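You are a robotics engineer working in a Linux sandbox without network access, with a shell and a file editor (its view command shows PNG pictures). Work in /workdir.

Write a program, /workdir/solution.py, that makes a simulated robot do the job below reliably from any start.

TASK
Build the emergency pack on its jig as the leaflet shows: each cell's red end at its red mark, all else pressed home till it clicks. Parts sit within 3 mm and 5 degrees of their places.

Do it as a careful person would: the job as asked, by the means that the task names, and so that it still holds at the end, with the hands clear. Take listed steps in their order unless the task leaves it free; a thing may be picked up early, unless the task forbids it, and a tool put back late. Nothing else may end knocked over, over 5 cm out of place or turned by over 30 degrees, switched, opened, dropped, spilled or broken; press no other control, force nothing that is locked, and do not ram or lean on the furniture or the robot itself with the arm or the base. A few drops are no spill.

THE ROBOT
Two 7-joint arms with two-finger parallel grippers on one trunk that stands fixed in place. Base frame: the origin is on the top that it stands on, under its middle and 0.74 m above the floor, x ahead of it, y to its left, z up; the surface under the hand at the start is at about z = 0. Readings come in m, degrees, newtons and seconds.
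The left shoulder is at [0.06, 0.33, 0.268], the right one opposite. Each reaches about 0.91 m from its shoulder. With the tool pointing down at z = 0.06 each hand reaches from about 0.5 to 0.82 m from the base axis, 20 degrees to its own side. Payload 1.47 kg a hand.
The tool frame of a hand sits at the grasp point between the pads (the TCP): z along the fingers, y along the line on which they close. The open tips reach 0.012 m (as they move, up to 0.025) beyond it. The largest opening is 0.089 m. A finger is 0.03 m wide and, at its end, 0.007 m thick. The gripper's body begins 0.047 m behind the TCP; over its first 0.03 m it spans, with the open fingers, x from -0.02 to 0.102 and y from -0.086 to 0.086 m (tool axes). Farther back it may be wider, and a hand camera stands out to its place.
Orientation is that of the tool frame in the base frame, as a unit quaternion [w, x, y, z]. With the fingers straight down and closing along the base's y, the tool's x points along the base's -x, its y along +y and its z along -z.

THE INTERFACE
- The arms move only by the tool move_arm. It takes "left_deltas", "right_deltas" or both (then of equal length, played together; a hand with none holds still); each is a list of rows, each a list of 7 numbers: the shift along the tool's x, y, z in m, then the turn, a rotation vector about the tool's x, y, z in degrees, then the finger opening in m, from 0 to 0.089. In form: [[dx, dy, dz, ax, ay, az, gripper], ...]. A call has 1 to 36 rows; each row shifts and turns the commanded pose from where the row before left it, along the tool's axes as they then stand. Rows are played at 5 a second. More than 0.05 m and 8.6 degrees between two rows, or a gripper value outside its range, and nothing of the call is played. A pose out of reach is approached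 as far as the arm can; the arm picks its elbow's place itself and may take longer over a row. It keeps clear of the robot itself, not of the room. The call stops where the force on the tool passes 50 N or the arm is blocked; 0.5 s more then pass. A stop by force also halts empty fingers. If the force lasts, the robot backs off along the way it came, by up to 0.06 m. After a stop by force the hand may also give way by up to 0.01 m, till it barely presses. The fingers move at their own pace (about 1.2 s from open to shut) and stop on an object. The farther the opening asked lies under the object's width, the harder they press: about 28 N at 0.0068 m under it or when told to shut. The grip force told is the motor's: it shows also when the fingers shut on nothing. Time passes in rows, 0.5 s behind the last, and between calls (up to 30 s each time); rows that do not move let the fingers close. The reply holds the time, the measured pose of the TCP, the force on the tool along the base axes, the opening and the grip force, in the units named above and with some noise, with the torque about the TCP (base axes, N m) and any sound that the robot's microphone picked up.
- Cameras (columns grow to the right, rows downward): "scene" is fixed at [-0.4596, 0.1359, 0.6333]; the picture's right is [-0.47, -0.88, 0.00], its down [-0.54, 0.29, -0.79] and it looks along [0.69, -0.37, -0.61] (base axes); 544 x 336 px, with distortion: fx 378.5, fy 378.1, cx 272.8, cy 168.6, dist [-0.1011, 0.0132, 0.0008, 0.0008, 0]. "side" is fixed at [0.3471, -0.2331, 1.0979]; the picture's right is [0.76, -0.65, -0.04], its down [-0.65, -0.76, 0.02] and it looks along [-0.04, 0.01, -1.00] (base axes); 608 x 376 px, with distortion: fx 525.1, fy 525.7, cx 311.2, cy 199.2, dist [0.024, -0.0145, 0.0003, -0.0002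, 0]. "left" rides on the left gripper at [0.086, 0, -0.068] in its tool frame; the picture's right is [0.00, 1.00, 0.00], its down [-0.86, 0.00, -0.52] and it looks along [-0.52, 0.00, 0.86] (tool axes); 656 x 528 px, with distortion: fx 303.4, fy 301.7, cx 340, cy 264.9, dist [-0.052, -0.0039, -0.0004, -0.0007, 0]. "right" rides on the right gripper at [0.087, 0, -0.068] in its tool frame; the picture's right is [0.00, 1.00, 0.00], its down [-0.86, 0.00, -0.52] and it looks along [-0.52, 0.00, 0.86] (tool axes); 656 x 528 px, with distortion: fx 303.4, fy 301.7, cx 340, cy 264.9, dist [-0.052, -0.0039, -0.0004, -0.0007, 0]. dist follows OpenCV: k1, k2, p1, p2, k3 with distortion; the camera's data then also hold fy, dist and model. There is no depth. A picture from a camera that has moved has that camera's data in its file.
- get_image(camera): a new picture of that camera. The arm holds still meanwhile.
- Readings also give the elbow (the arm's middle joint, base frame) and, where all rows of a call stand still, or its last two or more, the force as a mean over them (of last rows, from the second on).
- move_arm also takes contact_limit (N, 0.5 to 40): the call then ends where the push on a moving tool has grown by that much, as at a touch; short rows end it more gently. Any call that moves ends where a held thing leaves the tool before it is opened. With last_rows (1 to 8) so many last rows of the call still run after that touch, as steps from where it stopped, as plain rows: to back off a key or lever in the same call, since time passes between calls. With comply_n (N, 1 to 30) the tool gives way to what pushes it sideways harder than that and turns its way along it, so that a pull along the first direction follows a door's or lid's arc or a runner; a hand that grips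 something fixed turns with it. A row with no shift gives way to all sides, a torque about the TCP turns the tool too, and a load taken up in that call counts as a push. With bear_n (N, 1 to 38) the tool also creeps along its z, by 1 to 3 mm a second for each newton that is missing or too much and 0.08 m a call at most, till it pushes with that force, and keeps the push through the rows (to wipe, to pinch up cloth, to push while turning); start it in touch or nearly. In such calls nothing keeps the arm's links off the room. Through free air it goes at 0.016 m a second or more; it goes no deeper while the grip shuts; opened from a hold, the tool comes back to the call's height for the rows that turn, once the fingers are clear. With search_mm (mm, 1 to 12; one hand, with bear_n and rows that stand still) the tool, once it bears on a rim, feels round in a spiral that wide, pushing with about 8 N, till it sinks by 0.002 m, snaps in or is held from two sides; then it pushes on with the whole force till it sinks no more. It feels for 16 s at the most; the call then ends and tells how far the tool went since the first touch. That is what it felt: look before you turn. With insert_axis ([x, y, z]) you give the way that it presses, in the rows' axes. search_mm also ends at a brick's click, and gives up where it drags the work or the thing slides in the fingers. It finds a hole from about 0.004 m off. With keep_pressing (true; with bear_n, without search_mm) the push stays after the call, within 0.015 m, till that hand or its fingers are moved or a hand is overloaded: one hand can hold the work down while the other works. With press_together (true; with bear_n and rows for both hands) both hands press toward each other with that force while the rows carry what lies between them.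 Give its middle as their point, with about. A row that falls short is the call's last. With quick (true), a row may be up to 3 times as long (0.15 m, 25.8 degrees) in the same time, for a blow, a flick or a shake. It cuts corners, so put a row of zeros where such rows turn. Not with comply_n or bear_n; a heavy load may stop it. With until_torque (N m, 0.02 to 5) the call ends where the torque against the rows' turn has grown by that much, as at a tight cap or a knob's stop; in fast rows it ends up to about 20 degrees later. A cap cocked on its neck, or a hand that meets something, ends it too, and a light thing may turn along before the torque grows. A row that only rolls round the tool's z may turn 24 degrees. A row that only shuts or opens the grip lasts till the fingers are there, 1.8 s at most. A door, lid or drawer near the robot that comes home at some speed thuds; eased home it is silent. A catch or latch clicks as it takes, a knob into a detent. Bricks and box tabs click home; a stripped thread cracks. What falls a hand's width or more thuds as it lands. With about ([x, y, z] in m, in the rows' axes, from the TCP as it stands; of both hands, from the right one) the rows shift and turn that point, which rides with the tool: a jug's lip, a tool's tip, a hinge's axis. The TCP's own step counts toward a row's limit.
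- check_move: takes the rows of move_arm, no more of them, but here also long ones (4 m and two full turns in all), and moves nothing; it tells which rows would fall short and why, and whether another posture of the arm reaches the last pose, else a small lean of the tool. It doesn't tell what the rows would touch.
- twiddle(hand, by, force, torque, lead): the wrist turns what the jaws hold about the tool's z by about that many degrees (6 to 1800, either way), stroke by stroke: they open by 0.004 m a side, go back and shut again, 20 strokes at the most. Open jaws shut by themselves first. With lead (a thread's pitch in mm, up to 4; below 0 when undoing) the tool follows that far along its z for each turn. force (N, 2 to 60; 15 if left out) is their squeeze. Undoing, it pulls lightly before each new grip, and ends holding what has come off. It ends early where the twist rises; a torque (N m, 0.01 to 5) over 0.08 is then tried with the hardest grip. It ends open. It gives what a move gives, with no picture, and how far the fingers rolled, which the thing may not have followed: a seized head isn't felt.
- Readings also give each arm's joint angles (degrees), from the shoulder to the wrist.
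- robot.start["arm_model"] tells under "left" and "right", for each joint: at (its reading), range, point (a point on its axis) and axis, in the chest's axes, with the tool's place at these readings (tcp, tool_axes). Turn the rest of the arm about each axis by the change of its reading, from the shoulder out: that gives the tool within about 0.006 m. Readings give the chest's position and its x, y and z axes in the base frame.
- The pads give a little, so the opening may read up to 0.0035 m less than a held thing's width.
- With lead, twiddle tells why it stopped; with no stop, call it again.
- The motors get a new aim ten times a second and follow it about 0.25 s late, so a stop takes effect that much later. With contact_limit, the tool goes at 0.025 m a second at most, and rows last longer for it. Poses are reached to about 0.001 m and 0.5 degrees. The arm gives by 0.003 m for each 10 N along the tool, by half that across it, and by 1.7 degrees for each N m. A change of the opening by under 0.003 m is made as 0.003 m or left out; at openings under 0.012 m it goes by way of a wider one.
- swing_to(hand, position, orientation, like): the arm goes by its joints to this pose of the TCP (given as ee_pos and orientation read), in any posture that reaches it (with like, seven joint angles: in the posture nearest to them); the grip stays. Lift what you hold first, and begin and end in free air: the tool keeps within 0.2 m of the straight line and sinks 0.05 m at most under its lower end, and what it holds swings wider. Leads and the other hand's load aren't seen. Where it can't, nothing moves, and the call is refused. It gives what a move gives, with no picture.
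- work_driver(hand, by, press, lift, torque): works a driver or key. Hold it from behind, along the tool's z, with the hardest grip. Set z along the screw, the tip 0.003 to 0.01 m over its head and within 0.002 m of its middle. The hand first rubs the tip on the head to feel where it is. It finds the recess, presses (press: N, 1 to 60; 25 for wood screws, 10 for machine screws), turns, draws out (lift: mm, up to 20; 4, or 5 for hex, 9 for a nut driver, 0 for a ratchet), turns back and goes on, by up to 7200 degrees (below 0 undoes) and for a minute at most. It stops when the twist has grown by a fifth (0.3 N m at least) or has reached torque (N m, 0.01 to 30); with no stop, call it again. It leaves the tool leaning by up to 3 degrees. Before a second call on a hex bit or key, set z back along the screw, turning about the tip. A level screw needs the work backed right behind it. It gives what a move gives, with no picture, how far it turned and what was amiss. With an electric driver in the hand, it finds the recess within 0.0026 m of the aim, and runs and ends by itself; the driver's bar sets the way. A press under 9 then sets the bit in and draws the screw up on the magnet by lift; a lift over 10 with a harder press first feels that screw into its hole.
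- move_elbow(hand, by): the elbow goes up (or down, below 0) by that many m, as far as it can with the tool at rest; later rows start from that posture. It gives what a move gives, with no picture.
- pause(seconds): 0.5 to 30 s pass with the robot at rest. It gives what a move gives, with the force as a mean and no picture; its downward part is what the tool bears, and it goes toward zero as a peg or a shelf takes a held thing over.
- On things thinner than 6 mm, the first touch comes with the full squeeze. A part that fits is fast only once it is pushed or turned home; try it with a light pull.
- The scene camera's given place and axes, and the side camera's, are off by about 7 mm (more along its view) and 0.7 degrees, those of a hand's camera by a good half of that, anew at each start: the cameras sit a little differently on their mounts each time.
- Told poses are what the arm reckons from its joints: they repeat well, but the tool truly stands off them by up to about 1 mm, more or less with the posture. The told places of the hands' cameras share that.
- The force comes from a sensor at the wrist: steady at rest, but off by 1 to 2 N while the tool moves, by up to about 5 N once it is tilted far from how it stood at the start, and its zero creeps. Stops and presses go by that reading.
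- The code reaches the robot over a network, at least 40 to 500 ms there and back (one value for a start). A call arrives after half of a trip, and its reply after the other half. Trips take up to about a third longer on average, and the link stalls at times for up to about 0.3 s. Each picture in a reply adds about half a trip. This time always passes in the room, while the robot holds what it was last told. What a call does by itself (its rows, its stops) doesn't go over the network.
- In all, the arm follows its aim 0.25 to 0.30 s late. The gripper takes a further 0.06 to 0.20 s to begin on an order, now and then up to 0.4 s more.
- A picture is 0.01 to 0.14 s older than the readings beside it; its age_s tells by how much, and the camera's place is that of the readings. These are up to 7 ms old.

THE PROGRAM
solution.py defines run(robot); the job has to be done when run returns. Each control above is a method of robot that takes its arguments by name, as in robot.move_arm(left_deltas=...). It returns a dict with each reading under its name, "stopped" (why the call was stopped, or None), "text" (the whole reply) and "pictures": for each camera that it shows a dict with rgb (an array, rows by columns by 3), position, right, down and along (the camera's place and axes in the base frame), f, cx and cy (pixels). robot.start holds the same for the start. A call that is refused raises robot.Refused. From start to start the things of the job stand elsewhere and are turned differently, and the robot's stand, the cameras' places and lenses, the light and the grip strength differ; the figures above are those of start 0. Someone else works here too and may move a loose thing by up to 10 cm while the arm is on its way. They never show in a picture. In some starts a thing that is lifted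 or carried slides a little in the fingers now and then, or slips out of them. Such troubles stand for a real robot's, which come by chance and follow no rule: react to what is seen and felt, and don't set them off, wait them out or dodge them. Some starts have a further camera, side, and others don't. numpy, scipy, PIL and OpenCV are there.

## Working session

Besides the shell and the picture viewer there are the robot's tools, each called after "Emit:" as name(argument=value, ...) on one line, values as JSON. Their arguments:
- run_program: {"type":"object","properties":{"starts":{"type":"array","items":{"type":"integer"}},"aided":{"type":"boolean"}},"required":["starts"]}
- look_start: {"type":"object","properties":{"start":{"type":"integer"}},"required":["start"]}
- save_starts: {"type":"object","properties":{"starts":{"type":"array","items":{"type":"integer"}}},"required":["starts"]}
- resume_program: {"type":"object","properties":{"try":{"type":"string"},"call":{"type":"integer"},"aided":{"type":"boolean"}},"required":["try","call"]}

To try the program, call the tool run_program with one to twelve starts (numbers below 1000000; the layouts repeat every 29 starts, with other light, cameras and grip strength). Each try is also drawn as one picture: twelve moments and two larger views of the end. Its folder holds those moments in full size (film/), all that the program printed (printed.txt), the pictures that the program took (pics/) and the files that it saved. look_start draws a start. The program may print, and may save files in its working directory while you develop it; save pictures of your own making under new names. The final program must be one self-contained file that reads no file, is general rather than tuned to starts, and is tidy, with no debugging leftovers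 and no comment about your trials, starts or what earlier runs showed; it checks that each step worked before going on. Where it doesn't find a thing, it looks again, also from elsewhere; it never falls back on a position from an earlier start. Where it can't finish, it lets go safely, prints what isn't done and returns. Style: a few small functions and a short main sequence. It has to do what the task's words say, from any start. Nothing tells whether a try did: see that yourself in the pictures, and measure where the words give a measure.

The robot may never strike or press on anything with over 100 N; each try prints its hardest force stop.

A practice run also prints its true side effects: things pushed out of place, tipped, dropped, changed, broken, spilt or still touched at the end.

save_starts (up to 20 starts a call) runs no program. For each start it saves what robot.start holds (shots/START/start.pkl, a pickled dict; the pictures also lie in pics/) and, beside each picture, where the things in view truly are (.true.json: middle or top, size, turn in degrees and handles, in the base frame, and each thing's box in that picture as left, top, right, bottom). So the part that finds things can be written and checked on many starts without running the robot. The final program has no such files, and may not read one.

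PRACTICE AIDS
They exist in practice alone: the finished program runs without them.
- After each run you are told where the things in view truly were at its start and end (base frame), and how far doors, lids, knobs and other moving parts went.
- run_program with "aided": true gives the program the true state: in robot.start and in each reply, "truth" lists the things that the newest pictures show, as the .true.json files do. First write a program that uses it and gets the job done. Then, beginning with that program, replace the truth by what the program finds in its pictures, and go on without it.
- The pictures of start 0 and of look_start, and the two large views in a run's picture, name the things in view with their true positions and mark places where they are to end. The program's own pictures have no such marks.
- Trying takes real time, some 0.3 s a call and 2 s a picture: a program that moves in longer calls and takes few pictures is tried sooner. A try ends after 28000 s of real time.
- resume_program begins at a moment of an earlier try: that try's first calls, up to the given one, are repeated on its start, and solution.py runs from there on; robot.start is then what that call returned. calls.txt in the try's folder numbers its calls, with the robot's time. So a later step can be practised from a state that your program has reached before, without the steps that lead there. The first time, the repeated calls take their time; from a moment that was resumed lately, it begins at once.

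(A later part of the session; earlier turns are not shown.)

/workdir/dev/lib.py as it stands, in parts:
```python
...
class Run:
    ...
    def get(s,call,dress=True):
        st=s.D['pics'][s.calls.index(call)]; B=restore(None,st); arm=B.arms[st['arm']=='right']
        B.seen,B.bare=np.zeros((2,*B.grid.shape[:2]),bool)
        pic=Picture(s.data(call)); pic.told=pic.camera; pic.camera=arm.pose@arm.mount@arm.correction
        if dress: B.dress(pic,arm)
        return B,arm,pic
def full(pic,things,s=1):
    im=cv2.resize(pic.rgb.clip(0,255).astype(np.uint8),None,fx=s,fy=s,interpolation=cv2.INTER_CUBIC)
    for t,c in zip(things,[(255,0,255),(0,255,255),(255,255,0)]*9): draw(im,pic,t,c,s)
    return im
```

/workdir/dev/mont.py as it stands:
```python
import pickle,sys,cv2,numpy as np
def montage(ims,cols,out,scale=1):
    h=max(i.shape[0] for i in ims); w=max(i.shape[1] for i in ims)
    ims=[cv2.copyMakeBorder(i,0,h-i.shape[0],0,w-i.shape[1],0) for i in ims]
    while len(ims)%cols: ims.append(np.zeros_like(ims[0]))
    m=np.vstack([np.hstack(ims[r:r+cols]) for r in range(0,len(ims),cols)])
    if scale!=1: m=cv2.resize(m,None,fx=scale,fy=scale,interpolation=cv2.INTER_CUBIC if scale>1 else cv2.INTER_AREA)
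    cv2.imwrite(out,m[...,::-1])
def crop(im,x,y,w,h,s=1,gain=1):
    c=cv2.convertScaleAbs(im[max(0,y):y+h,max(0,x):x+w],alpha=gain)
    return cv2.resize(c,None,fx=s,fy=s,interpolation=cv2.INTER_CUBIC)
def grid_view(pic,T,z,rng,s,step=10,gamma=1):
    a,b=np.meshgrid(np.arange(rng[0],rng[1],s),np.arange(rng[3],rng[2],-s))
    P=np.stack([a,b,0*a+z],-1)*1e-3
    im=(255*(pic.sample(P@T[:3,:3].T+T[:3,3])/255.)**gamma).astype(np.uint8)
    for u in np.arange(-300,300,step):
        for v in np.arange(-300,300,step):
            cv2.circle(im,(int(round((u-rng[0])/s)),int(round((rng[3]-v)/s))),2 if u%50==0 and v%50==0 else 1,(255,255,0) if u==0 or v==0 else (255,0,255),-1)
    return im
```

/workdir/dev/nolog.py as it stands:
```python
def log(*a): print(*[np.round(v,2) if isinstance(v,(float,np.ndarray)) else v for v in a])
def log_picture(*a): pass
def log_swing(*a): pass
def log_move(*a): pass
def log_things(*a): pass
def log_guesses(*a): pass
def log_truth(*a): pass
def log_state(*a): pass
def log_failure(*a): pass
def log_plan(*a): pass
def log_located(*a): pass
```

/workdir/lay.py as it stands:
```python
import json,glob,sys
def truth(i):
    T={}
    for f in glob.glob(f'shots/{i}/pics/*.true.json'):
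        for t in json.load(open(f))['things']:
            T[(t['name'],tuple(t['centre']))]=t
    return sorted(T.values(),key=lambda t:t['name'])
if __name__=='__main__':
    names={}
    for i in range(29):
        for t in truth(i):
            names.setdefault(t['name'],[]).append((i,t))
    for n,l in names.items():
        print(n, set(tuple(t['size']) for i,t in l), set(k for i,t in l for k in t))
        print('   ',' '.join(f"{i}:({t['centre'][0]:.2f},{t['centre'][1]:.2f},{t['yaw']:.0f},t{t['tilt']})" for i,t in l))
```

```bash
cd /workdir; cat src/b4_find.py src/b3_parts.py
```

```text
# ---------------------------------------------------------------- finding things in a picture

LIKENESS = .75 * (FAMILY[:, None] == FAMILY) + .25 * np.eye(len(COLOURS))
LIKENESS[CODE['white'], CODE['grey']] = 1
LIKENESS[[CODE['grey'], CODE['white'], CODE['black']], [CODE['black'], CODE['black'], CODE['grey']]] = .5
LIKENESS[CODE['metal'], [CODE[name] for name in ('grey', 'bench', 'wall', 'black')]] = 1
LIKENESS[:, CODE['hidden']] = .45


def agreement(picture, kind, poses):
    """How well the colours on and around a thing at each of the poses agree with the picture, from 0 to 1."""
    shape, local = kind.shape, inverse(picture.camera) @ np.reshape(poses, (-1, 4, 4))
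    points, areas, colours = shape.skin
    ring = shape.frame(2.5 * MM + .015 * shape.size.max())
    R, t = local[:, :3, :3], local[:, None, :3, 3]
    seen = picture.colour_at(picture.pixels(np.r_[points, ring] @ R.transpose(0, 2, 1) + t))
    eye = -t @ R
    weight = np.maximum(((eye - points) * areas).sum(2), 0)
    groups = colours[:, None] == np.unique(colours)
    shares = weight @ groups + 1e-9
    matches = (weight * LIKENESS[colours, seen[:, :len(points)]]) @ groups / shares
    shares = np.sqrt(shares / shares.sum(1, keepdims=True))
    around = np.full(len(COLOURS), .1)
    around[[CODE[name] for name in ('bench', 'wall', 'hidden', 'black')]] = 1, .7, .6, .5 + .5 * (kind is CELL)
    around[FAMILY == FAMILY[kind.mark]] = 0
    free = ~crosses(eye, ring - eye, shape.low - MM, shape.high + MM)
    clear = (free * around[seen[:, len(points):]]).sum(1) / (free.sum(1) + 1e-9)
    return np.exp((shares * np.log(matches + .03)).sum(1) / shares.sum(1)) * clear


def planar(x, y, yaw):
    """Poses along the bench, for many places at once."""
    x, y, yaw = np.broadcast_arrays(x, y, np.radians(yaw))
    T = np.tile(np.eye(4), (yaw.size, 1, 1))
    T[:, 0, 3], T[:, 1, 3], T[:, 1, 0], T[:, 0, 0] = x.ravel(), y.ravel(), np.sin(yaw).ravel(), np.cos(yaw).ravel()
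    T[:, 0, 1], T[:, 1, 1] = -T[:, 1, 0], T[:, 0, 0]
    return T


def climb(rate, poses, spread, rounds=4):
    """The best pose near the given ones, by scattering ever closer around those that rate highest."""
    random = np.random.default_rng(0)
    for narrowing in .6 ** np.arange(rounds):
        best = np.repeat(poses[np.argsort(-rate(poses))[:4]], 12, 0)
        steps = random.normal(0, narrowing, (3, len(best))) * (np.arange(len(best)) % 12 > 0)
        poses = best @ planar(steps[0] * spread, steps[1] * spread / 2, steps[2] * 6)
    rates = rate(poses)
    return poses[rates.argmax()], rates.max()


def match(picture, kind, rest, pixel):
    """The thing of this kind that agrees best with the picture, given that a mark of it shows at the pixel."""
    shape, poses = kind.shape, []
    yaws = np.arange(0, 360, 15 if kind.small else 6)
    for hull in itertools.compress(shape.hulls[:1] if kind.small else shape.hulls, shape.colours == kind.mark):
        mark = moved(rest, hull.points.mean(0))
        poses.append(planar(*picture.ground(pixel, mark[2])[0, :2], yaws) @ shift(-mark[0], -mark[1]))
    pose, score = climb(lambda poses: agreement(picture, kind, poses @ rest), np.concatenate(poses),
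                        .08 * shape.size.max(), 2 if kind.small else 5)
    return Thing(kind, pose @ rest, np.linalg.norm(pose[:3, 3] - picture.eye), score)


def shows(picture, thing, pixel, margin=3 * MM):
    """Whether the pixel lies on a thing."""
    local, shape = inverse(thing.pose) @ picture.camera, thing.kind.shape
    return crosses(local[:3, 3], picture.rays(pixel)[0] @ local[:3, :3].T, shape.low - margin, shape.high + margin)


def candidates(picture, kind, taken):
    """The things of one kind that the patches of its mark colour may belong to, outside the things taken."""
    marked = max(hull.area for hull in itertools.compress(kind.shape.hulls, kind.shape.colours == kind.mark))
    for pixel, area in picture.blobs(FAMILY[kind.mark]):
        if .04 * marked < area < marked and not any(shows(picture, thing, pixel) for thing in taken):
            things = [match(picture, kind, rest, pixel) for rest in kind.rests[:3]]
            for thing in things:
                if thing.score > .3 and not kind.small:
                    thing.pose, support = settle(thing, [picture], (16, 8, 4, 2), (8, 8, 0, 0, 0, 8))
                    thing.score = (agreement(picture, kind, thing.pose)[0] + support) / 2
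            thing = max(things, key=lambda thing: thing.score + .04 * (thing is things[0]))
            if thing.score > .5:
                yield thing


def detect(picture, kinds, known):
    """The things of these kinds that a picture shows beside the known ones; the large ones are found first."""
    found = list(known)
    for small in (False, True):
        things = [thing for kind in kinds if kind.small == small for thing in candidates(picture, kind, found)]
        for thing in sorted(things, key=lambda thing: -thing.score):
            if not any(overlap(thing, other) for other in found):
                found.append(thing)
    return found[len(known):]


def overlap(a, b):
    """Whether two things would take up the same room."""
    return any((abs(moved(inverse(p.pose), q.middle) - p.kind.shape.middle) < p.kind.shape.size / 2 + 5 * MM).all()
               for p, q in ((a, b), (b, a)))


def socket_evidence(thing, picture):
    """Up to 2 where a picture shows the socket of a brick as expected, down to -1 where it should and does not."""
    if thing.kind.socket is None:
        return 0.
    sight = moved(inverse(thing.pose), picture.eye)
    facing = np.clip((-sight[2] / np.linalg.norm(sight) - .15) / .2, 0, 1)
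    sides = np.array([moved(turn(z=yaw), np.linspace((1, -.7, 0), (1, .7, 0), 7)) for yaw in (0, 90, 180, 270)])
    hole, face = np.multiply((*thing.kind.socket, 0), MM / 2), thing.kind.shape.size / 2
    pixels = picture.project(moved(thing.pose, np.r_[sides * hole * .55, sides * (hole + face) / 2]))
    if (picture.colour_at(pixels) == CODE['hidden']).any():
        return 0.
    inner, rim = sample(picture.rgb, pixels).max(2).mean(1).reshape(2, 4)
    dimming = .68 if thing.kind is CORD else .87
    return facing * np.clip((dimming - inner.mean() / (np.sort(rim)[1] + .1)) / .1, -1, 2)


def identify(kinds, pictures, middle, expected):
    """The ways in which a small thing near a point may lie, the likeliest first, without repeats."""
    first, guesses = pictures[0], []
    for kind in kinds:
        for rest in kind.rests:
            start = match(first, kind, rest, first.project(middle))
            for yaw in (0, 90, 180, 270):
                thing = Thing(kind, spun(start.pose, start.middle, yaw=yaw))
                if not any(alike(thing, other) for other in guesses):
                    thing.pose, support = settle(thing, pictures, (10, 5, 3, 2))
                    thing.score = support + np.mean([agreement(picture, kind, thing.pose) for picture in pictures])
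                    evidence = [socket_evidence(thing, picture) for picture in pictures]
                    thing.score += .3 * max(evidence, key=abs) + .25 * min(0, thing.pose[2, 2])
                    thing.score += expected.lead * (expected.sure and alike(thing, expected))
                    guesses.append(thing)
    guesses.sort(key=lambda thing: -thing.score)
    return [thing for i, thing in enumerate(guesses) if not any(alike(thing, other) for other in guesses[:i])]


def novelty(picture, kind, poses):
    """How much better a thing at each of the poses explains a picture than the known things do without it."""
    points, areas, colours = kind.shape.skin
    sizes = np.linalg.norm(areas, axis=1)
    stress = 1 / np.sqrt((colours[:, None] == colours) @ sizes)  # small marks count for more than their area
    local = inverse(picture.camera) @ np.reshape(poses, (-1, 4, 4))
    R, t = local[:, :3, :3], local[:, None, :3, 3]
    placed = points @ R.transpose(0, 2, 1) + t
    pixels = picture.pixels(placed)
    depth, explained = np.moveaxis(sample(picture.backdrop, pixels), -1, 0)
    gain = np.where(placed[..., 2] < depth + MM, LIKENESS[colours, picture.colour_at(pixels)] - .8 * explained - .1, 0)
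    weight = np.maximum((-t @ R)[:, 0] @ areas.T, 0) / np.linalg.norm(t, axis=2)
    return 4 * (weight * gain) @ stress / (sizes @ stress)


def proposals(picture, kind, random, count=1200):
    """Random poses that have a mark of the thing where the picture shows that colour unexpectedly."""
    depth, explained = np.moveaxis(picture.backdrop, -1, 0)
    mask = (FAMILY[picture.classes] == FAMILY[kind.mark]) & (LIKENESS[kind.mark, picture.classes] > explained)
    rows, columns = np.nonzero(cv2.erode(mask.astype(np.uint8), np.ones((3, 3))))
    if not len(rows):
        return np.zeros((0, 4, 4))
    chosen, (points, _, colours) = random.integers(len(rows), size=count), kind.shape.skin
    nearer = depth[rows[chosen], columns[chosen]] - random.uniform(0, .012 + 1.4 * kind.shape.size[2], count)
    marks = moved(picture.camera, picture.rays(np.c_[columns, rows][chosen]) * nearer[:, None])
    poses = planar(0, 0, random.uniform(0, 360, count))
    tilts = random.normal(0, 120 if kind.shape.size.max() < .05 else 1 / kind.shape.size[[1, 0, 2]] ** .8, (count, 3))
    poses[:, :3, :3] = poses[:, :3, :3] @ Rotation.from_rotvec(tilts, degrees=True).as_matrix()
    poses[:, :3, 3] = marks - (poses[:, :3, :3] @ random.choice(points[colours == kind.mark], count)[..., None])[..., 0]
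    return poses


def tumble(rate, poses, shape, random):
    """The poses that rate highest, each improved by ever smaller random shifts and turns."""
    poses = poses[np.argsort(-rate(poses))[:40]]
    for narrowing in .8 ** np.arange(14):
        steps = np.tile(np.eye(4), (20, 1, 1))
        levers = np.linalg.norm(shape.size * (1 - np.eye(3)), axis=1) / 2
        stride = narrowing * (2 * MM + .03 * shape.size.max())
        steps[1:, :3, :3] = Rotation.from_rotvec(random.normal(0, 1.5 * stride / levers, (19, 3))).as_matrix()
        steps[1:, :3, 3] = random.normal(0, stride, (19, 3))
        tried = poses[:, None] @ shift(*shape.middle) @ steps @ shift(*-shape.middle)
        rates = rate(tried).reshape(-1, 20)
        poses = tried[np.arange(len(tried)), rates.argmax(1)][np.argsort(-rates.max(1))[:max(6, int(.85 * len(tried)))]]
    return poses


def locate(kind, pictures, seat):
    """A thing that may lie anyhow on the known ones, perhaps on its seat; None if the pictures do not show it."""
    random, guesses = np.random.default_rng(0), []

    def rate(poses):
        return np.mean([novelty(picture, kind, poses) for picture in pictures], 0)

    straight = [raised(seat, height) for height in np.linspace(0, kind.entry, 3)]
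    anyhow = np.concatenate([straight, *[proposals(picture, kind, random) for picture in pictures]])
    for index, pose in enumerate([*straight, *tumble(rate, anyhow, kind.shape, random)]):
        thing = Thing(kind, pose)
        thing.sure, tilt = index < len(straight), 2 if index < len(straight) else 8
        thing.pose, support = settle(thing, pictures, (8, 5, 3, 2), (2, 2, 2, tilt, tilt, tilt))
        thing.sure &= gap(thing.pose, seat)[1] < 20
        gain = rate(thing.pose)[0]
        thing.score = gain + support / 2 + .12 * thing.sure + .03 * thing.pose[2, 2]
        log('  stray', index, thing.middle * 1e3, rotation_vector(inverse(seat) @ thing.pose), gain, support)  #dev
        if gain > (.3 if kind.small else .07) and support > .3 and gain + support > .6 and thing.middle[2] > 2 * MM:
            guesses.append(thing)
    thing = max(guesses, key=lambda thing: thing.score, default=None)
    if thing and kind is CELL:
        roll = np.degrees(np.arctan2(thing.pose[2, 0], thing.pose[2, 2]))
        thing.pose = thing.pose @ shift(*kind.shape.middle) @ turn(y=roll) @ shift(*-kind.shape.middle)
    log_located(thing, seat)  #dev
    return thing


def alike(a, b):
    return a.kind is b.kind and any(gap(a.pose @ twin, b.pose)[1] < 20 for twin in a.kind.twins)


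# ---------------------------------------------------------------- the parts and their places

def resting(shape, *turns):
    """The poses in which a shape lies on the bench after these turns, its middle over the origin."""
    poses = [shift(*-moved(T, shape.middle)) @ T for T in turns]
    return [raised(T, -moved(T, shape.corners)[:, 2].min()) for T in poses]


class Kind:
    """A kind of thing. It is recognised by its mark colour, and looks the same after its twin turns.

    It is held over the point hold (x, y, lowest fingertip height), across width, with the camera facing along
    facing. It first meets its seat entry millimetres above it, and is past all rims below the height inside.
    A push fit clicks, the others drop in. One that is let go above its seat is then pressed on its top.
    socket is the size of the hole in its bottom.
    """

    def __init__(self, name, mark, pieces, hold=(0, 0, 0), facing=0, width=0, entry=0, clicks=False, twins=(0,),
                 socket=None):
        self.name, self.mark, self.shape, self.socket = name, CODE[mark], Shape(*pieces), socket
        self.hold, self.facing, self.width, self.entry = np.multiply(hold, MM), facing, width * MM, entry * MM
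        self.clicks, self.twins = clicks, [turn(z=angle) for angle in twins]
        self.inside = max(2.2, entry - 1.5 if clicks else .45 * entry) * MM
        self.small, self.let_go = self.shape.size.max() < .025, 0.
        falls = [turn(x=90), turn(y=90), turn(x=180)] if self.small else []
        self.rests = resting(self.shape, turn(), *falls)


def brick(name, colour, size, socket, hold, facing, *marks):
    body = box(colour, about(0, size[0]), about(0, size[1]), (0, size[2]), .7)
    return Kind(name, colour, [body, *marks], hold, facing, size[0 if facing else 1], 6.4, True, (0, 180), socket)


def knob(name, colour, stem):
    pieces = [drum(colour, 0, 0, (7.3, 3), (7.9, 3.8), (7.9, 11.7), (5.8, 13.8)), drum(colour, 0, 0, (stem, 0), (stem, 3))]
    return Kind(name, colour, pieces, (0, 0, 4.5), 0, 16, 3.4, True, range(0, 360, 30))


def hood(colour, half, closed):
    """The walls of the lid and of the cover, closed at one end."""
    return [box(colour, (-half, half), (-28.9, 28.9), (27.5, 29.9)),
            box(colour, (closed * (half - 2.5), closed * half), (-28.9, 28.9), (0, 29.9)),
            *[box(colour, (-half, half), (side * 26.5, side * 28.9), (0, 29.9)) for side in (-1, 1)]]


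BAYS = ((34.25, 1), (68.5, -1), (102.75, 1))
JIG = Kind('jig', 'grey', [patch('grey', (-159.5, 159.5), (-49.5, 49.5), 8.7),
                           *[drum('yellow', x, 10, (3, 10), (3, 16.2), (1.2, 19.6)) for x in (-135, 135)]])
JIG.rests = [np.eye(4)]
LEAFLET = Kind('leaflet', 'grey', [patch('white', (-210, 210), (3, 305), 0)])
LEAN = turn(x=60)
CASE = Kind('case', 'red', [
    box('white', (-128, 128), (-29, 29), (0, 3.7)), box('white', (-142, 142), (1, 19), (0, 3.6)),
    *[box('white', (-125, 125), (23 * side, 26 * side), (1, 10.7)) for side in (-1, 1)],
    *[box('white', (122 * side, 125 * side), (-26, 26), (1, 10.7)) for side in (-1, 1)],
    *[box('white', about(x + side, 2.5), (-16, 16), (1, 16)) for x, _ in BAYS for side in (-13.25, 13.25)],
    *[box('white', about(-111, 5.6), about(y, 9.6), (1, 10.3)) for y in (-11.75, 11.75)],
    *[patch('red', about(x, 16), about(14.8 * side, 10.2), 3.7) for x, side in BAYS]], (10, 0, 5), 0, 52, 9.6)
BOARD = Kind('board', 'yellow', [
    box('olive', (-53, 53), (-22, 22), (0, 1.6)),
    patch('orange', about(-42, 15.3), about(11.2, 20.4), 1.6), box('black', about(-42, 5.6), about(11.2, 11), (1, 7.6)),
    patch('lime', about(-42, 15.3), about(-11.2, 20.4), 1.6), box('black', about(-42, 5.6), about(-11.2, 8), (1, 7.6)),
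    patch('blue', about(-5, 18.2), about(10.5, 18.4), 1.6), box('black', about(-5, 9.6), about(10.5, 8.3), (1, 7.6)),
    patch('red', about(-5, 20.2), about(-13, 13.1), 1.6), box('black', about(-5, 11), about(-13, 3.9), (1, 7.6)),
    *[box('yellow', (20, 38), (2.5 * side, 10 * side), (1.6, 18.5), .8) for side in (-1, 1)],
    box('black', (19.8, 38.2), (-3.45, 3.45), (1.6, 18.8)),
    *[drum('black', 46, y, (3.7, 1.6), (3.7, 10.4)) for y in (-4, -14)]], (25, 0, 8), 0, 20, 6.5)
FUSE = brick('fuse', 'red', (19, 11, 16), (11.5, 4.5), (0, 0, 6), 0, patch('white', (-4.5, 4.5), (-1.6, 1.6), 16))
RELAY = brick('relay', 'blue', (17, 16, 16.7), (10, 9), (0, 9.5, 6), 90, patch('white', (-5.5, 5.5), (-4, 4), 16.7))
GREEN = brick('green terminal', 'lime', (13, 16, 16), (6, 8.5), (0, 2, 6), 90,
              *[spot('metal', 0, y, 2, 16) for y in (-4, 4)])
ORANGE = brick('orange terminal', 'orange', (13, 19, 16), (6, 11.5), (0, 4, 6), 90,
               *[spot('metal', 0, y, 2, 16) for y in (-6, 0, 6)])
CORD = brick('cord grip', 'black', (12, 18, 17), (6, 10), (0, 4, 10.5), 90)
CORD.let_go = 3.2 * MM  # any lower, the terminals leave the fingers no room to open
CELL = Kind('cell', 'yellow', [(colour, points[:, [1, 2, 0]] + (0, 0, 11.5)) for colour, points in (
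    drum('yellow', 0, 0, (10.2, -21.2), (11.45, -20), (11.45, 11)), spot('metal', 0, 0, 5, 21.2),
    drum('red', 0, 0, (11.45, 11), (11.45, 20), (10.2, 21.2)))], (0, 0, 9), 0, 43, 13)
CELL.twins = [shift(z=.0115) @ turn(y=angle) @ shift(z=-.0115) for angle in (0, -15, 15, -30, 30)]
CELL.rests = [raised(CELL.rests[0], 3.5 * MM), CELL.rests[0]]
LID = Kind('lid', 'green', [*hood('white', 96, 1), patch('green', (-10, 90), (-23, 23), 29.9),
                            *[spot(colour, x, 0, 10.5, 29.9) for colour, x in (('red', -70), ('green', -35))],
                            *[spot('white', x, 0, 8.3, 29.95) for x in (-70, -35)]], (5, 0, 10), 0, 58, 7, True)
COVER = Kind('cover', 'yellow', [*hood('grey', 30, -1), ('yellow', np.array([
    (x, y, z) for x, y in ((-14.1, -11.9), (14.1, -11.9), (0, 13.8)) for z in (29.9, 29.95)]))], (0, 0, 10), 0, 58, 7, True)
LENS, BUTTON = knob('lens', 'green', 3.5), knob('button', 'red', 4.5)


Step = collections.namedtuple('Step', 'kind parent seat')


def step(kind, parent, x, y, z, yaw=0):
    return Step(kind, parent, shift(x * MM, y * MM, z * MM) @ turn(z=yaw))


# The leaflet's steps: each part, what it goes on, and where. On the jig, x runs from the terminals to the cells.
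STEPS = [step(CASE, JIG, 0, 0, 10), step(BOARD, CASE, -42, 0, 6),
         step(FUSE, BOARD, -5, -13, 1.6), step(RELAY, BOARD, -5, 10.5, 1.6),
         step(GREEN, BOARD, -42, -11.2, 1.6, 180), step(ORANGE, BOARD, -42, 11.2, 1.6),
         step(CORD, CASE, -111, -11.75, 4, 180), step(CORD, CASE, -111, 11.75, 4),
         *[step(CELL, CASE, x, 0, 3.7, 90 - 90 * side) for x, side in BAYS],
         step(LID, CASE, 32, 0, 3.7), step(COVER, CASE, -98, 0, 3.7),
         step(LENS, LID, -35, 0, 26.5), step(BUTTON, LID, -70, 0, 26.5)]
KINDS = sorted({step.kind.name: step.kind for step in STEPS}.values(), key=lambda kind: -kind.shape.size.max())


class Thing:
    """A thing where it was last seen, from how far, and how well it matched.

    A sure one has been examined, and this way of lying matched best by lead. A stray one may lie on other things.
    """

    def __init__(self, kind, pose, distance=0., score=1.):
        self.kind, self.pose, self.distance, self.score = kind, pose, distance, score
        self.sure, self.lead, self.stray = False, 0., False

    @property
    def middle(self):
        return moved(self.pose, self.kind.shape.middle)

    @property
    def corners(self):
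        return moved(self.pose, self.kind.shape.corners)

    @property
    def upright(self):
        return self.pose[2, 2] > .8

    @property
    def merit(self):
        return self.score - self.distance + .3 * self.sure + .3 * (not self.kind.small)

    def block(self):
        return block(self.pose @ shift(*self.kind.shape.middle), self.kind.shape.size / 2)

    def pieces(self):
        """The thing as obstacles, piece by piece."""
        bounds = [(hull.min_bound, hull.max_bound) for hull in self.kind.shape.hulls]
        return [block(self.pose @ shift(*(low + high) / 2), (high - low) / 2) for low, high in bounds]
```

```bash
cd /workdir; cat src/g_work.py; cat dev/lib.py
```

```text
# ---------------------------------------------------------------- taking and putting

def hover(arm, tool, height):
    """Swings to this height over a tool pose."""
    q, cost = arm.costs([tool], arm.opening, [], height, -1)
    if cost[0] == np.inf or arm.room(q, [TOP], arm.opening)[0] < .01:
        raise Trouble(f'the {arm.name} arm cannot reach the place')
    arm.swing(q[0])


def take(bench, thing, plan):
    """Takes a thing as planned and lifts it."""
    arm, thing.pose = plan.arm, plan.pose
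    arm.prepare_grip(plan.width + SLACK)
    hover(arm, thing.pose @ plan.grasp, LIFT)
    thing.sure = False
    for _ in range(3):
        before, picture = thing.pose, arm.picture()
        pose, support = settle(thing, [picture], (10, 5, 3, 2), (3, 3, 0, 0, 0, 8 * (len(thing.kind.twins) < 12)))
        log('over', thing.kind.name, np.multiply(gap(before, pose), (1e3, 1)), support, agreement(picture, thing.kind, pose))  #dev
        if support < (.4 if thing.kind.small and not bench.failures else .17):
            raise Trouble(f'the {thing.kind.name} is no longer where it was seen')
        thing.pose = pose
        arm.line(bench.over(pose @ plan.grasp, LIFT - .012))
        if gap(before, pose)[0] < 2.5 * MM:
            break
    log_truth(bench, thing)  #dev
    arm.line(thing.pose @ plan.grasp, .004, contact_limit=6)
    if gap(arm.pose, thing.pose @ plan.grasp)[0] > 2.5 * MM:
        raise Trouble(f'the fingers met something on the way to the {thing.kind.name}')
    arm.grip(0)
    if not (.006 if plan.purpose == 'move' else plan.width - 4.5 * MM) < arm.width < 1.14 * plan.width:
        arm.grip(plan.width + SLACK)
        raise Trouble(f'the fingers did not close on the {thing.kind.name}')
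    arm.load, arm.held, arm.holding = thing, inverse(arm.pose) @ thing.pose, (arm.width, arm.squeeze)
    bench.loose.remove(thing)
    bench.bare |= bench.footprint(thing)
    arm.rise(LIFT)


def release(arm, tool, slack=.01):
    """Lets go of the held thing. The hand springs aside then, so it returns to the tool pose before it rises."""
    thing, arm.load = arm.load, None
    thing.pose = arm.pose @ arm.held
    arm.grip(min(arm.width + slack, OPEN))
    arm.aim = arm.pose
    if abs((inverse(tool) @ arm.pose)[1, 3]) > slack / 8:
        arm.line(raised(tool, MM))
    arm.rise(LIFT)
    return thing


def put(bench, arm, goal):
    """Sets the held thing down on the bench."""
    tool = goal @ inverse(arm.held)
    hover(arm, tool, LIFT)
    if not arm.line(raised(tool, 3 * MM), .004, contact_limit=6)['stopped']:
        arm.line(raised(tool, -2 * MM), .0007, contact_limit=4)
    thing = release(arm, arm.pose)
    thing.sure = not thing.stray
    bench.loose.append(thing)


def clear_hands(bench):
    """Brings the hands up into free air, and puts what they hold back where it was taken."""
    for arm in bench.arms:
        if arm.pose[2, 3] < .09:
            arm.rise(.1 - arm.pose[2, 3], contact_limit=15)
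        if arm.load:
            put(bench, arm, arm.load.pose)


# ---------------------------------------------------------------- seating

PLAY = 2.2 * MM  # a part that is this close above its seat has entered it


def measure_hold(arm, picture):
    """How the held thing sits in the fingers; it may have slid along them or, more rarely, turned between them."""
    tool, around = inverse(arm.mount @ arm.correction), shift(z=tip_reach(arm.width) - .006)

    def fit(slide, sigma, reaches, doubt):
        def held(x):
            return around @ nudge(x) @ shift(z=slide * MM) @ inverse(around) @ arm.held

        x, support = adjust([(picture, arm.load)], lambda x: [tool @ held(x)], sigma, reaches)
        return support - doubt - .15 * min(abs(x[0]), 1.2), held(x)

    fits = [fit(slide, (.5, .5, .6, 0, 0, .5), (6, 3, 2), .012 * abs(slide) + .08 * (slide < 0))
            for slide in np.arange(-7.5, 11 if arm.load.kind.small else 18, 2.5)]
    merit, pose = max(*fits, fit(0, (4, .5, 4, .3, 6, .5), (24, 12, 6, 3, 2), .22), key=lambda fit: fit[0])
    log('hold', (inverse(around) @ pose @ inverse(arm.held) @ around)[:3, 3] * 1e3, rotation_vector(pose @ inverse(arm.held)), merit)  #dev
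    if merit < .05:
        raise Trouble(f'the {arm.load.kind.name} is not in the fingers as it should be')
    return pose


def measure_seat(bench, pictures, step):
    """Where a step's seat is, going by the edges of the jig in the pictures."""
    jig, support = settle(bench.jig, pictures, (6, 3, 2), (.7, .7, .6, .15, .15, .3))
    log('parent', np.r_[(inverse(bench.jig.pose) @ jig)[:3, 3] * 1e3, rotation_vector(inverse(bench.jig.pose) @ jig), [0] * 6], support)  #dev
    return jig @ inverse(bench.jig.pose) @ bench.seat(step) if support > .4 else bench.seat(step)


def line_up(bench, arm, step):
    """Brings the held part just over its seat; returns the pose of the tool with the part home."""
    tool, pictures = bench.seat(step) @ inverse(arm.held), []
    top = max(thing.corners[:, 2].max() for thing in (bench.jig, *bench.seated))
    height = top + .018 - bench.seat(step)[2, 3]
    hover(arm, tool, height)
    for _ in range(3):
        pictures.append(arm.picture())
        before, arm.held = tool, measure_hold(arm, pictures[-1])
        tool = measure_seat(bench, pictures, step) @ inverse(arm.held)
        arm.line(raised(tool, height))
        if np.less(gap(before, tool), (2.5 * MM, 2)).all():
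            break
    arm.line(raised(tool, step.kind.entry + 3 * MM), .004, contact_limit=5)
    log('aim', (inverse(tool) @ arm.pose)[:3, 3] * 1e3, rotation_vector(inverse(tool) @ arm.pose))  #dev
    return tool


def press(arm, tool, forces):
    """Presses harder and harder until there is a click, or the tool is past where the part would be home."""
    for force in forces:
        if not arm.bench.clicked and arm.above(tool) > -2 * MM:
            arm.bear(force)
            log('press', force, (inverse(tool) @ arm.pose)[:3, 3] * 1e3, rotation_vector(inverse(tool) @ arm.pose))  #dev


def enter(arm, tool, kind):
    """Goes down with the held part and, if it lands on a rim, feels for its seat; False if something is in the way."""
    firm = kind.clicks and not kind.let_go
    rim = kind.inside if not firm else -PLAY if kind.socket else PLAY
    arm.line(raised(tool, kind.let_go or -2 * MM), .001, contact_limit=3)
    touch = arm.pose
    log('touch', (inverse(tool) @ arm.pose)[:3, 3] * 1e3)  #dev
    if arm.above(tool) > kind.entry + 4.5 * MM:
        return False
    if arm.above(tool) > rim:
        press(arm, tool, (10, 17) if firm else (9,))
    if not arm.bench.clicked and arm.above(touch) > -1.5 * MM and arm.above(tool) > rim:
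        arm.bear(2)
        arm.stay(4, bear_n=12 if firm else 9, search_mm=4, insert_axis=(-arm.pose[2, :3]).tolist())
        log('search', (inverse(tool) @ arm.pose)[:3, 3] * 1e3, rotation_vector(inverse(tool) @ arm.pose))  #dev
        aside = (arm.pose - tool)[:2, 3]
        arm.line(shift(*aside * max(0, 1 - MM / np.linalg.norm(aside)), arm.above(tool)) @ tool)
    return True


def push_home(arm, tool, kind):
    """Presses the held part in and eases off, or holds it where it is to be let go; returns the tool's pose there."""
    if kind.let_go and not arm.bench.clicked:
        while arm.above(tool) < kind.let_go - .7 * MM and arm.aim[2, 3] < tool[2, 3] + .012:
            arm.rise(kind.let_go - arm.above(tool))
        return arm.pose
    press(arm, tool, (17, 24, 30, 36) if kind.clicks else ())
    arm.bear(18)
    log('home', (inverse(tool) @ arm.pose)[:3, 3] * 1e3, rotation_vector(inverse(tool) @ arm.pose))  #dev
    home = arm.pose
    arm.bear(2)
    return home


def height_left(arm, tool):
    """How far the held part still is above its seat; it may have slid up between the fingers."""
    if arm.bench.clicked:
        return 0.
    if arm.load.kind.let_go:
        return arm.above(tool)
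    seat = tool @ arm.held
    arm.held = measure_hold(arm, arm.picture())
    log('engaged', (arm.pose @ arm.held - seat)[:3, 3] * 1e3)  #dev
    return (arm.pose @ arm.held - seat)[2, 3]


def press_on_top(bench, thing):
    """Presses a part home with the shut fingertips; returns the arm, and whether the top is felt at its height."""
    kind, ways = thing.kind, np.array(list(itertools.product((0, 180), (0, -8, 8, -16, 16))))
    tools = [thing.pose @ pinch(kind.hold, kind.facing + side, pitch, kind.shape.high[2], 0) for side, pitch in ways]

    def extra(arm):
        return abs(ways[:, 1]) / 5 + [gap(arm.pose, tool)[1] / 180 for tool in tools] + arm.parked

    for plan in sorted(best_grasps('press', bench, thing, tools, 0, extra), key=lambda plan: plan.cost):
        arm, top = plan.arm, thing.pose @ plan.grasp
        arm.prepare_grip(0)
        hover(arm, top, LIFT - .01)
        arm.line(raised(top, kind.entry + 3 * MM), .004, contact_limit=5)
        arm.line(raised(top, -4 * MM), .001, contact_limit=3)
        log('top touch', (inverse(top) @ arm.pose)[:3, 3] * 1e3)  #dev
        if arm.above(top) < kind.entry + 3 * MM:
            press(arm, top, (12, 20, 26, 32, 38) if kind.clicks else ())
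            arm.bear(20)
        height = arm.above(top)
        log('top height', height * 1e3)  #dev
        arm.bear(2)
        arm.rise(LIFT)
        arm.prepare_grip(kind.width + SLACK)
        return arm, -3 * MM < height < 1.7 * MM
    raise Trouble(f'no hand can press on the {kind.name}')


def sits_well(bench, picture, thing, parent):
    """Whether a picture shows a part down in its place."""
    views = [(picture, each) for each in {bench.jig: 0, parent: 0, thing: 0}]
    around = shift(*thing.middle)

    def pose(each, x):
        return around @ nudge(x) @ nudge(x[6:] * (each is thing)) @ inverse(around) @ each.pose

    x, _ = adjust(views, lambda x: [inverse(picture.camera) @ pose(each, x) for _, each in views],
                  (.7, .7, .6, .15, .15, .3, .4, .4, 3, 2, 2, 1), (10, 5, 3, 2))
    support = adjust([(picture, thing)], lambda _: [inverse(picture.camera) @ pose(thing, x)], (1,), (2,))[1]
    log('sits', x[:6], x[6:], support, agreement(picture, thing.kind, pose(thing, x)))  #dev
    return support > .2 and x[8] < (4 if bench.clicked else 2.5) and np.linalg.norm(x[9:]) < 5


def is_home(bench, thing, parent, arm):
    """Whether a part gives two signs out of three: its click, its look from an arm above it, its height to the touch."""
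    if arm and (bench.clicked or not thing.kind.clicks) and sits_well(bench, arm.picture(), thing, parent):
        return True
    arm, felt = press_on_top(bench, thing)
    signs = [felt, bench.clicked or not thing.kind.clicks]
    return all(signs) or any(signs) and sits_well(bench, arm.picture(), thing, parent)


def confirm(bench, step, arm=None):
    """Counts the part in a step's seat as fitted if it is home, and as astray if it is not."""
    thing = Thing(step.kind, bench.seat(step))
    bench.seated.append(thing)
    with contextlib.suppress(Trouble):
        if is_home(bench, thing, bench.parent(step), arm):
            return
    thing.stray = True
    bench.loose.append(bench.seated.pop())
    raise Trouble(f'the {step.kind.name} is not home')


def seat_part(bench, arm, step):
    """Puts the held part into its seat, presses it home and checks it."""
    bench.clicked = False
    for _ in range(3):
        tool = line_up(bench, arm, step)
        if enter(arm, tool, step.kind):
            home = push_home(arm, tool, step.kind)
            height = height_left(arm, tool)
            if height < step.kind.inside:
                release(arm, home, .003 if max(height, 0) < step.kind.let_go / 2 else .01)
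                return confirm(bench, step, arm if height < 1.2 * MM else None)
        arm.rise(.015)
    raise Trouble(f'the {step.kind.name} did not go into its seat')


def fell_in(thing, seat):
    """Whether a part lies so far in its seat that it only needs pressing."""
    corners = thing.kind.shape.corners
    offsets = [abs(moved(thing.pose @ twin, corners) - moved(seat, corners)).max(0) for twin in thing.kind.twins]
    return np.less(offsets, (3 * MM, 3 * MM, thing.kind.inside)).all(1).any()


# ---------------------------------------------------------------- the job

def fit_part(bench, step):
    """Finds the part for a step and seats it, standing it up or moving it first where that is needed."""
    bench.failures, bench.clicked, seat = 0, False, bench.seat(step)
    for _ in range(16):
        try:
            clear_hands(bench)
            thing = bench.find(step)
            if fell_in(thing, seat):
                bench.loose.remove(thing)
                return confirm(bench, step)
            plan = choose_plan(bench, thing, seat)
            log_plan(bench, thing, plan)  #dev
            take(bench, thing, plan)
            if plan.purpose == 'seat':
                return seat_part(bench, plan.arm, step)
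            put(bench, plan.arm, plan.goal)
            thing.stray = False
        except Trouble as trouble:
            print(f'Trying again: {trouble}.')
            bench.failures += 1
            log_failure(bench, trouble)  #dev
    raise Trouble(f'the {step.kind.name} could not be fitted')


def prepare(bench):
    bench.find_jig()
    bench.make_room()
    bench.calibrate()
    bench.survey()


def withdraw(bench):
    """Leaves the hands empty and clear of the work."""
    with contextlib.suppress(Failure, bench.robot.Refused):
        clear_hands(bench)
    for arm in bench.arms:
        with contextlib.suppress(Failure, bench.robot.Refused):
            if arm.load:
                arm.rise(-arm.pose[2, 3], step=.004, contact_limit=5)
                release(arm, arm.pose)
            if arm.rest is not None:
                arm.park()


def run(robot):
    bench = Bench(robot)
    try:
        prepare(bench)
        for step in STEPS[len(bench.seated):]:
            log_state(bench)  #dev
            fit_part(bench, step)
        print('The pack is built.')
    except (Failure, robot.Refused) as failure:
        print(f'Stopped: {failure}. Not fitted:', ', '.join(step.kind.name for step in STEPS[len(bench.seated):]))
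    withdraw(bench)
import sys,pickle,time,glob,json,os; sys.path.insert(0,'/workdir/dev'); sys.path.insert(0,'/workdir')
from mont import *
import lay
for f in sorted(glob.glob('/workdir/src/*.py')): exec(compile(open(f).read(),f,'exec'))
def paint(pic): return (PALETTE[pic.classes]).astype(np.uint8)
def draw(im,pic,thing,col=(255,0,255),s=1,off=(0,0)):
    L=inverse(pic.camera)@thing.pose; pts,n,ch=outline(pic,thing,L)
    for p in pic.pixels(moved(L,pts)): cv2.circle(im,tuple(int(v) for v in np.round(((p-off+.5)*s-.5)*16)),12,col,-1,cv2.LINE_AA,4)
    return im
def zoom(pic,things,s=3,pad=20,gamma=1,around=None):
    px=np.concatenate([pic.project(moved(t.pose,t.kind.shape.frame())) for t in (around or things)])
    lo=np.clip(px.min(0)-pad,0,600).astype(int); hi=np.clip(px.max(0)+pad,10,700).astype(int)
    im=cv2.resize((255*(pic.rgb[lo[1]:hi[1],lo[0]:hi[0]].clip(0,255)/255)**gamma).astype(np.uint8),None,fx=s,fy=s,interpolation=cv2.INTER_CUBIC)
    for t,c in zip(things,[(255,0,255),(0,255,255),(255,255,0)]*9): draw(im,pic,t,c,s,lo)
    return im
exec(open('/workdir/dev/nolog.py').read())
class Fake:
    class Refused(Exception): pass
    def __init__(s,i): s.start=pickle.load(open(f'/workdir/shots/{i}/start.pkl','rb'))
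def true_jig(i):
    cells=[t for t in lay.truth(i) if 'cell' in t['name']]
    return shift(*np.mean([t['centre'] for t in cells],0)[:2])@turn(z=cells[0]['yaw'])@shift(-.255,.11)
def true_leaflet(i):
    t=[t for t in lay.truth(i) if 'leaf' in t['name']][0]
    return shift(*t['centre'][:2])@turn(z=t['yaw'])@shift(y=-.0965)
class Sim(Fake):
    """kinematics only"""
    def __init__(s,i): Fake.__init__(s,i); s.state={k:v for k,v in s.start.items() if k!='pictures'}; s.state['stopped']=None; s.state['text']=''; s.n=0
    def put(s,hand,q):
        T=s.bench.arms[hand=='right'].chain.forward(q)[0][0]; x,y,z,w=Rotation.from_matrix(T[:3,:3]).as_quat()
        s.state.update({hand+'_ee_pos':T[:3,3],hand+'_orientation':[w,x,y,z],hand+'_joint angles':np.degrees(q)}); return s.state
    def swing_to(s,hand,position,orientation,like): s.n+=1; return s.put(hand,np.radians(like))
    def move_arm(s,left_deltas=None,right_deltas=None,**k):
        hand='left' if left_deltas else 'right'; a=s.bench.arms[hand=='right']; T=a.pose
        for r in left_deltas or right_deltas: T=T@shift(*r[:3])@turn(*r[3:6])
        s.state[hand+'_opening']=r[6]
        return s.put(hand,a.chain.solve(T,a.q)[0][0])
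def sim_bench(i):
    r=Sim(i); r.bench=B=Bench(r); return B
KEY={'case':CASE,'board':BOARD,'fuse':FUSE,'relay':RELAY,'green lamp':GREEN,'orange':ORANGE,'cord':CORD,'cell':CELL,'lid':LID,'cover':COVER,'lens':LENS,'button':BUTTON}
def kind_of(n): return next((k for s,k in KEY.items() if s in n),None)
def true_bench(i,rng=None):
    B=sim_bench(i); B.jig=Thing(JIG,true_jig(i)); B.leaflet=Thing(LEAFLET,true_leaflet(i)@LEAN); B.make_room()
    for t in lay.truth(i):
        k=kind_of(t['name'])
        if k:
            rest=k.rests[1 if k is FUSE else 2 if k in(GREEN,ORANGE,CORD) else 0]
            B.loose.append(Thing(k,shift(*t['centre'][:2])@turn(z=t['yaw']+(rng.integers(4)*90 if rng and k.socket else 0))@rest))
    sq=B.squares; balls=np.c_[sq.reshape(-1,3),np.zeros(B.bare.size)][:,None]
    B.bare=(clearance(balls,[t.block() for t in B.things]+B.tall).reshape(B.bare.shape)>.01)&(abs(B.grid[...,0])<.5)&(abs(B.grid[...,1]+.05)<.3); B.seen[:]=True
    return B
_h={}; _src=open('/workdir/dev/hooks.py').read(); exec(_src[:_src.index('LOG =')]+_src[_src.index('def pack('):_src.index('def log_picture(')])
class Run:
    def __init__(s,r,st='*'):
        s.dir=glob.glob(f'/workdir/runs/{int(r):03d}_start{st}')[0]; s.D=pickle.load(open(s.dir+'/dev.pkl','rb'))
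        s.files=[f for f in sorted(glob.glob(s.dir+'/pics/*.png')) if not os.path.basename(f).startswith('000')]
        s.files.sort(key=lambda f:int(os.path.basename(f).split('_')[0])); s.files=s.files[-len(s.D['pics']):]
        s.calls=[p['call'] for p in s.D['pics']]
    def data(s,call):
        f=s.files[s.calls.index(call)]; d=json.load(open(f[:-4]+'.json')); d['rgb']=cv2.imread(f)[...,::-1].copy(); return d
    def get(s,call,dress=True):
        st=s.D['pics'][s.calls.index(call)]; B=restore(None,st); arm=B.arms[st['arm']=='right']
        B.seen,B.bare=np.zeros((2,*B.grid.shape[:2]),bool)
        pic=Picture(s.data(call)); pic.told=pic.camera; pic.camera=arm.pose@arm.mount@arm.correction
        if dress: B.dress(pic,arm)
        return B,arm,pic
def full(pic,things,s=1):
    im=cv2.resize(pic.rgb.clip(0,255).astype(np.uint8),None,fx=s,fy=s,interpolation=cv2.INTER_CUBIC)
    for t,c in zip(things,[(255,0,255),(0,255,255),(255,255,0)]*9): draw(im,pic,t,c,s)
    return im
```

```bash
cd /workdir; grep -a "guess\|things" runs/042_start175/log.txt | grep -a "guess\|(29[0-9],44" | cut -c1-200 | head -40; ./r <<'E'
from lib import *
R=Run(42,175)
ims=[]
for c in (116,120,123,128):
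    B,arm,pic=R.get(c)
    ims.append(full(pic,[]))
montage(ims,2,'/workdir/view/a.png')
E
```

```text
[31] things boar(492,316,0.80) butt(295,448,0.97)
[116] guess butt:1.88/1/0 butt:1.74/0/130 butt:1.64/0/-48 butt:1.52/0/-136
[120] guess butt:1.32/1/0 butt:1.23/0/114 butt:1.13/0/-67 butt:1.10/0/29
[123] guess butt:1.35/1/0 butt:1.21/0/-65 butt:1.19/0/-156 butt:1.10/0/140
[128] things butt(298,447,0.95)
[128] guess butt:1.16/0/-8 butt:1.00/0/172 butt:0.98/0/83 fuse:0.95/0/-156
```

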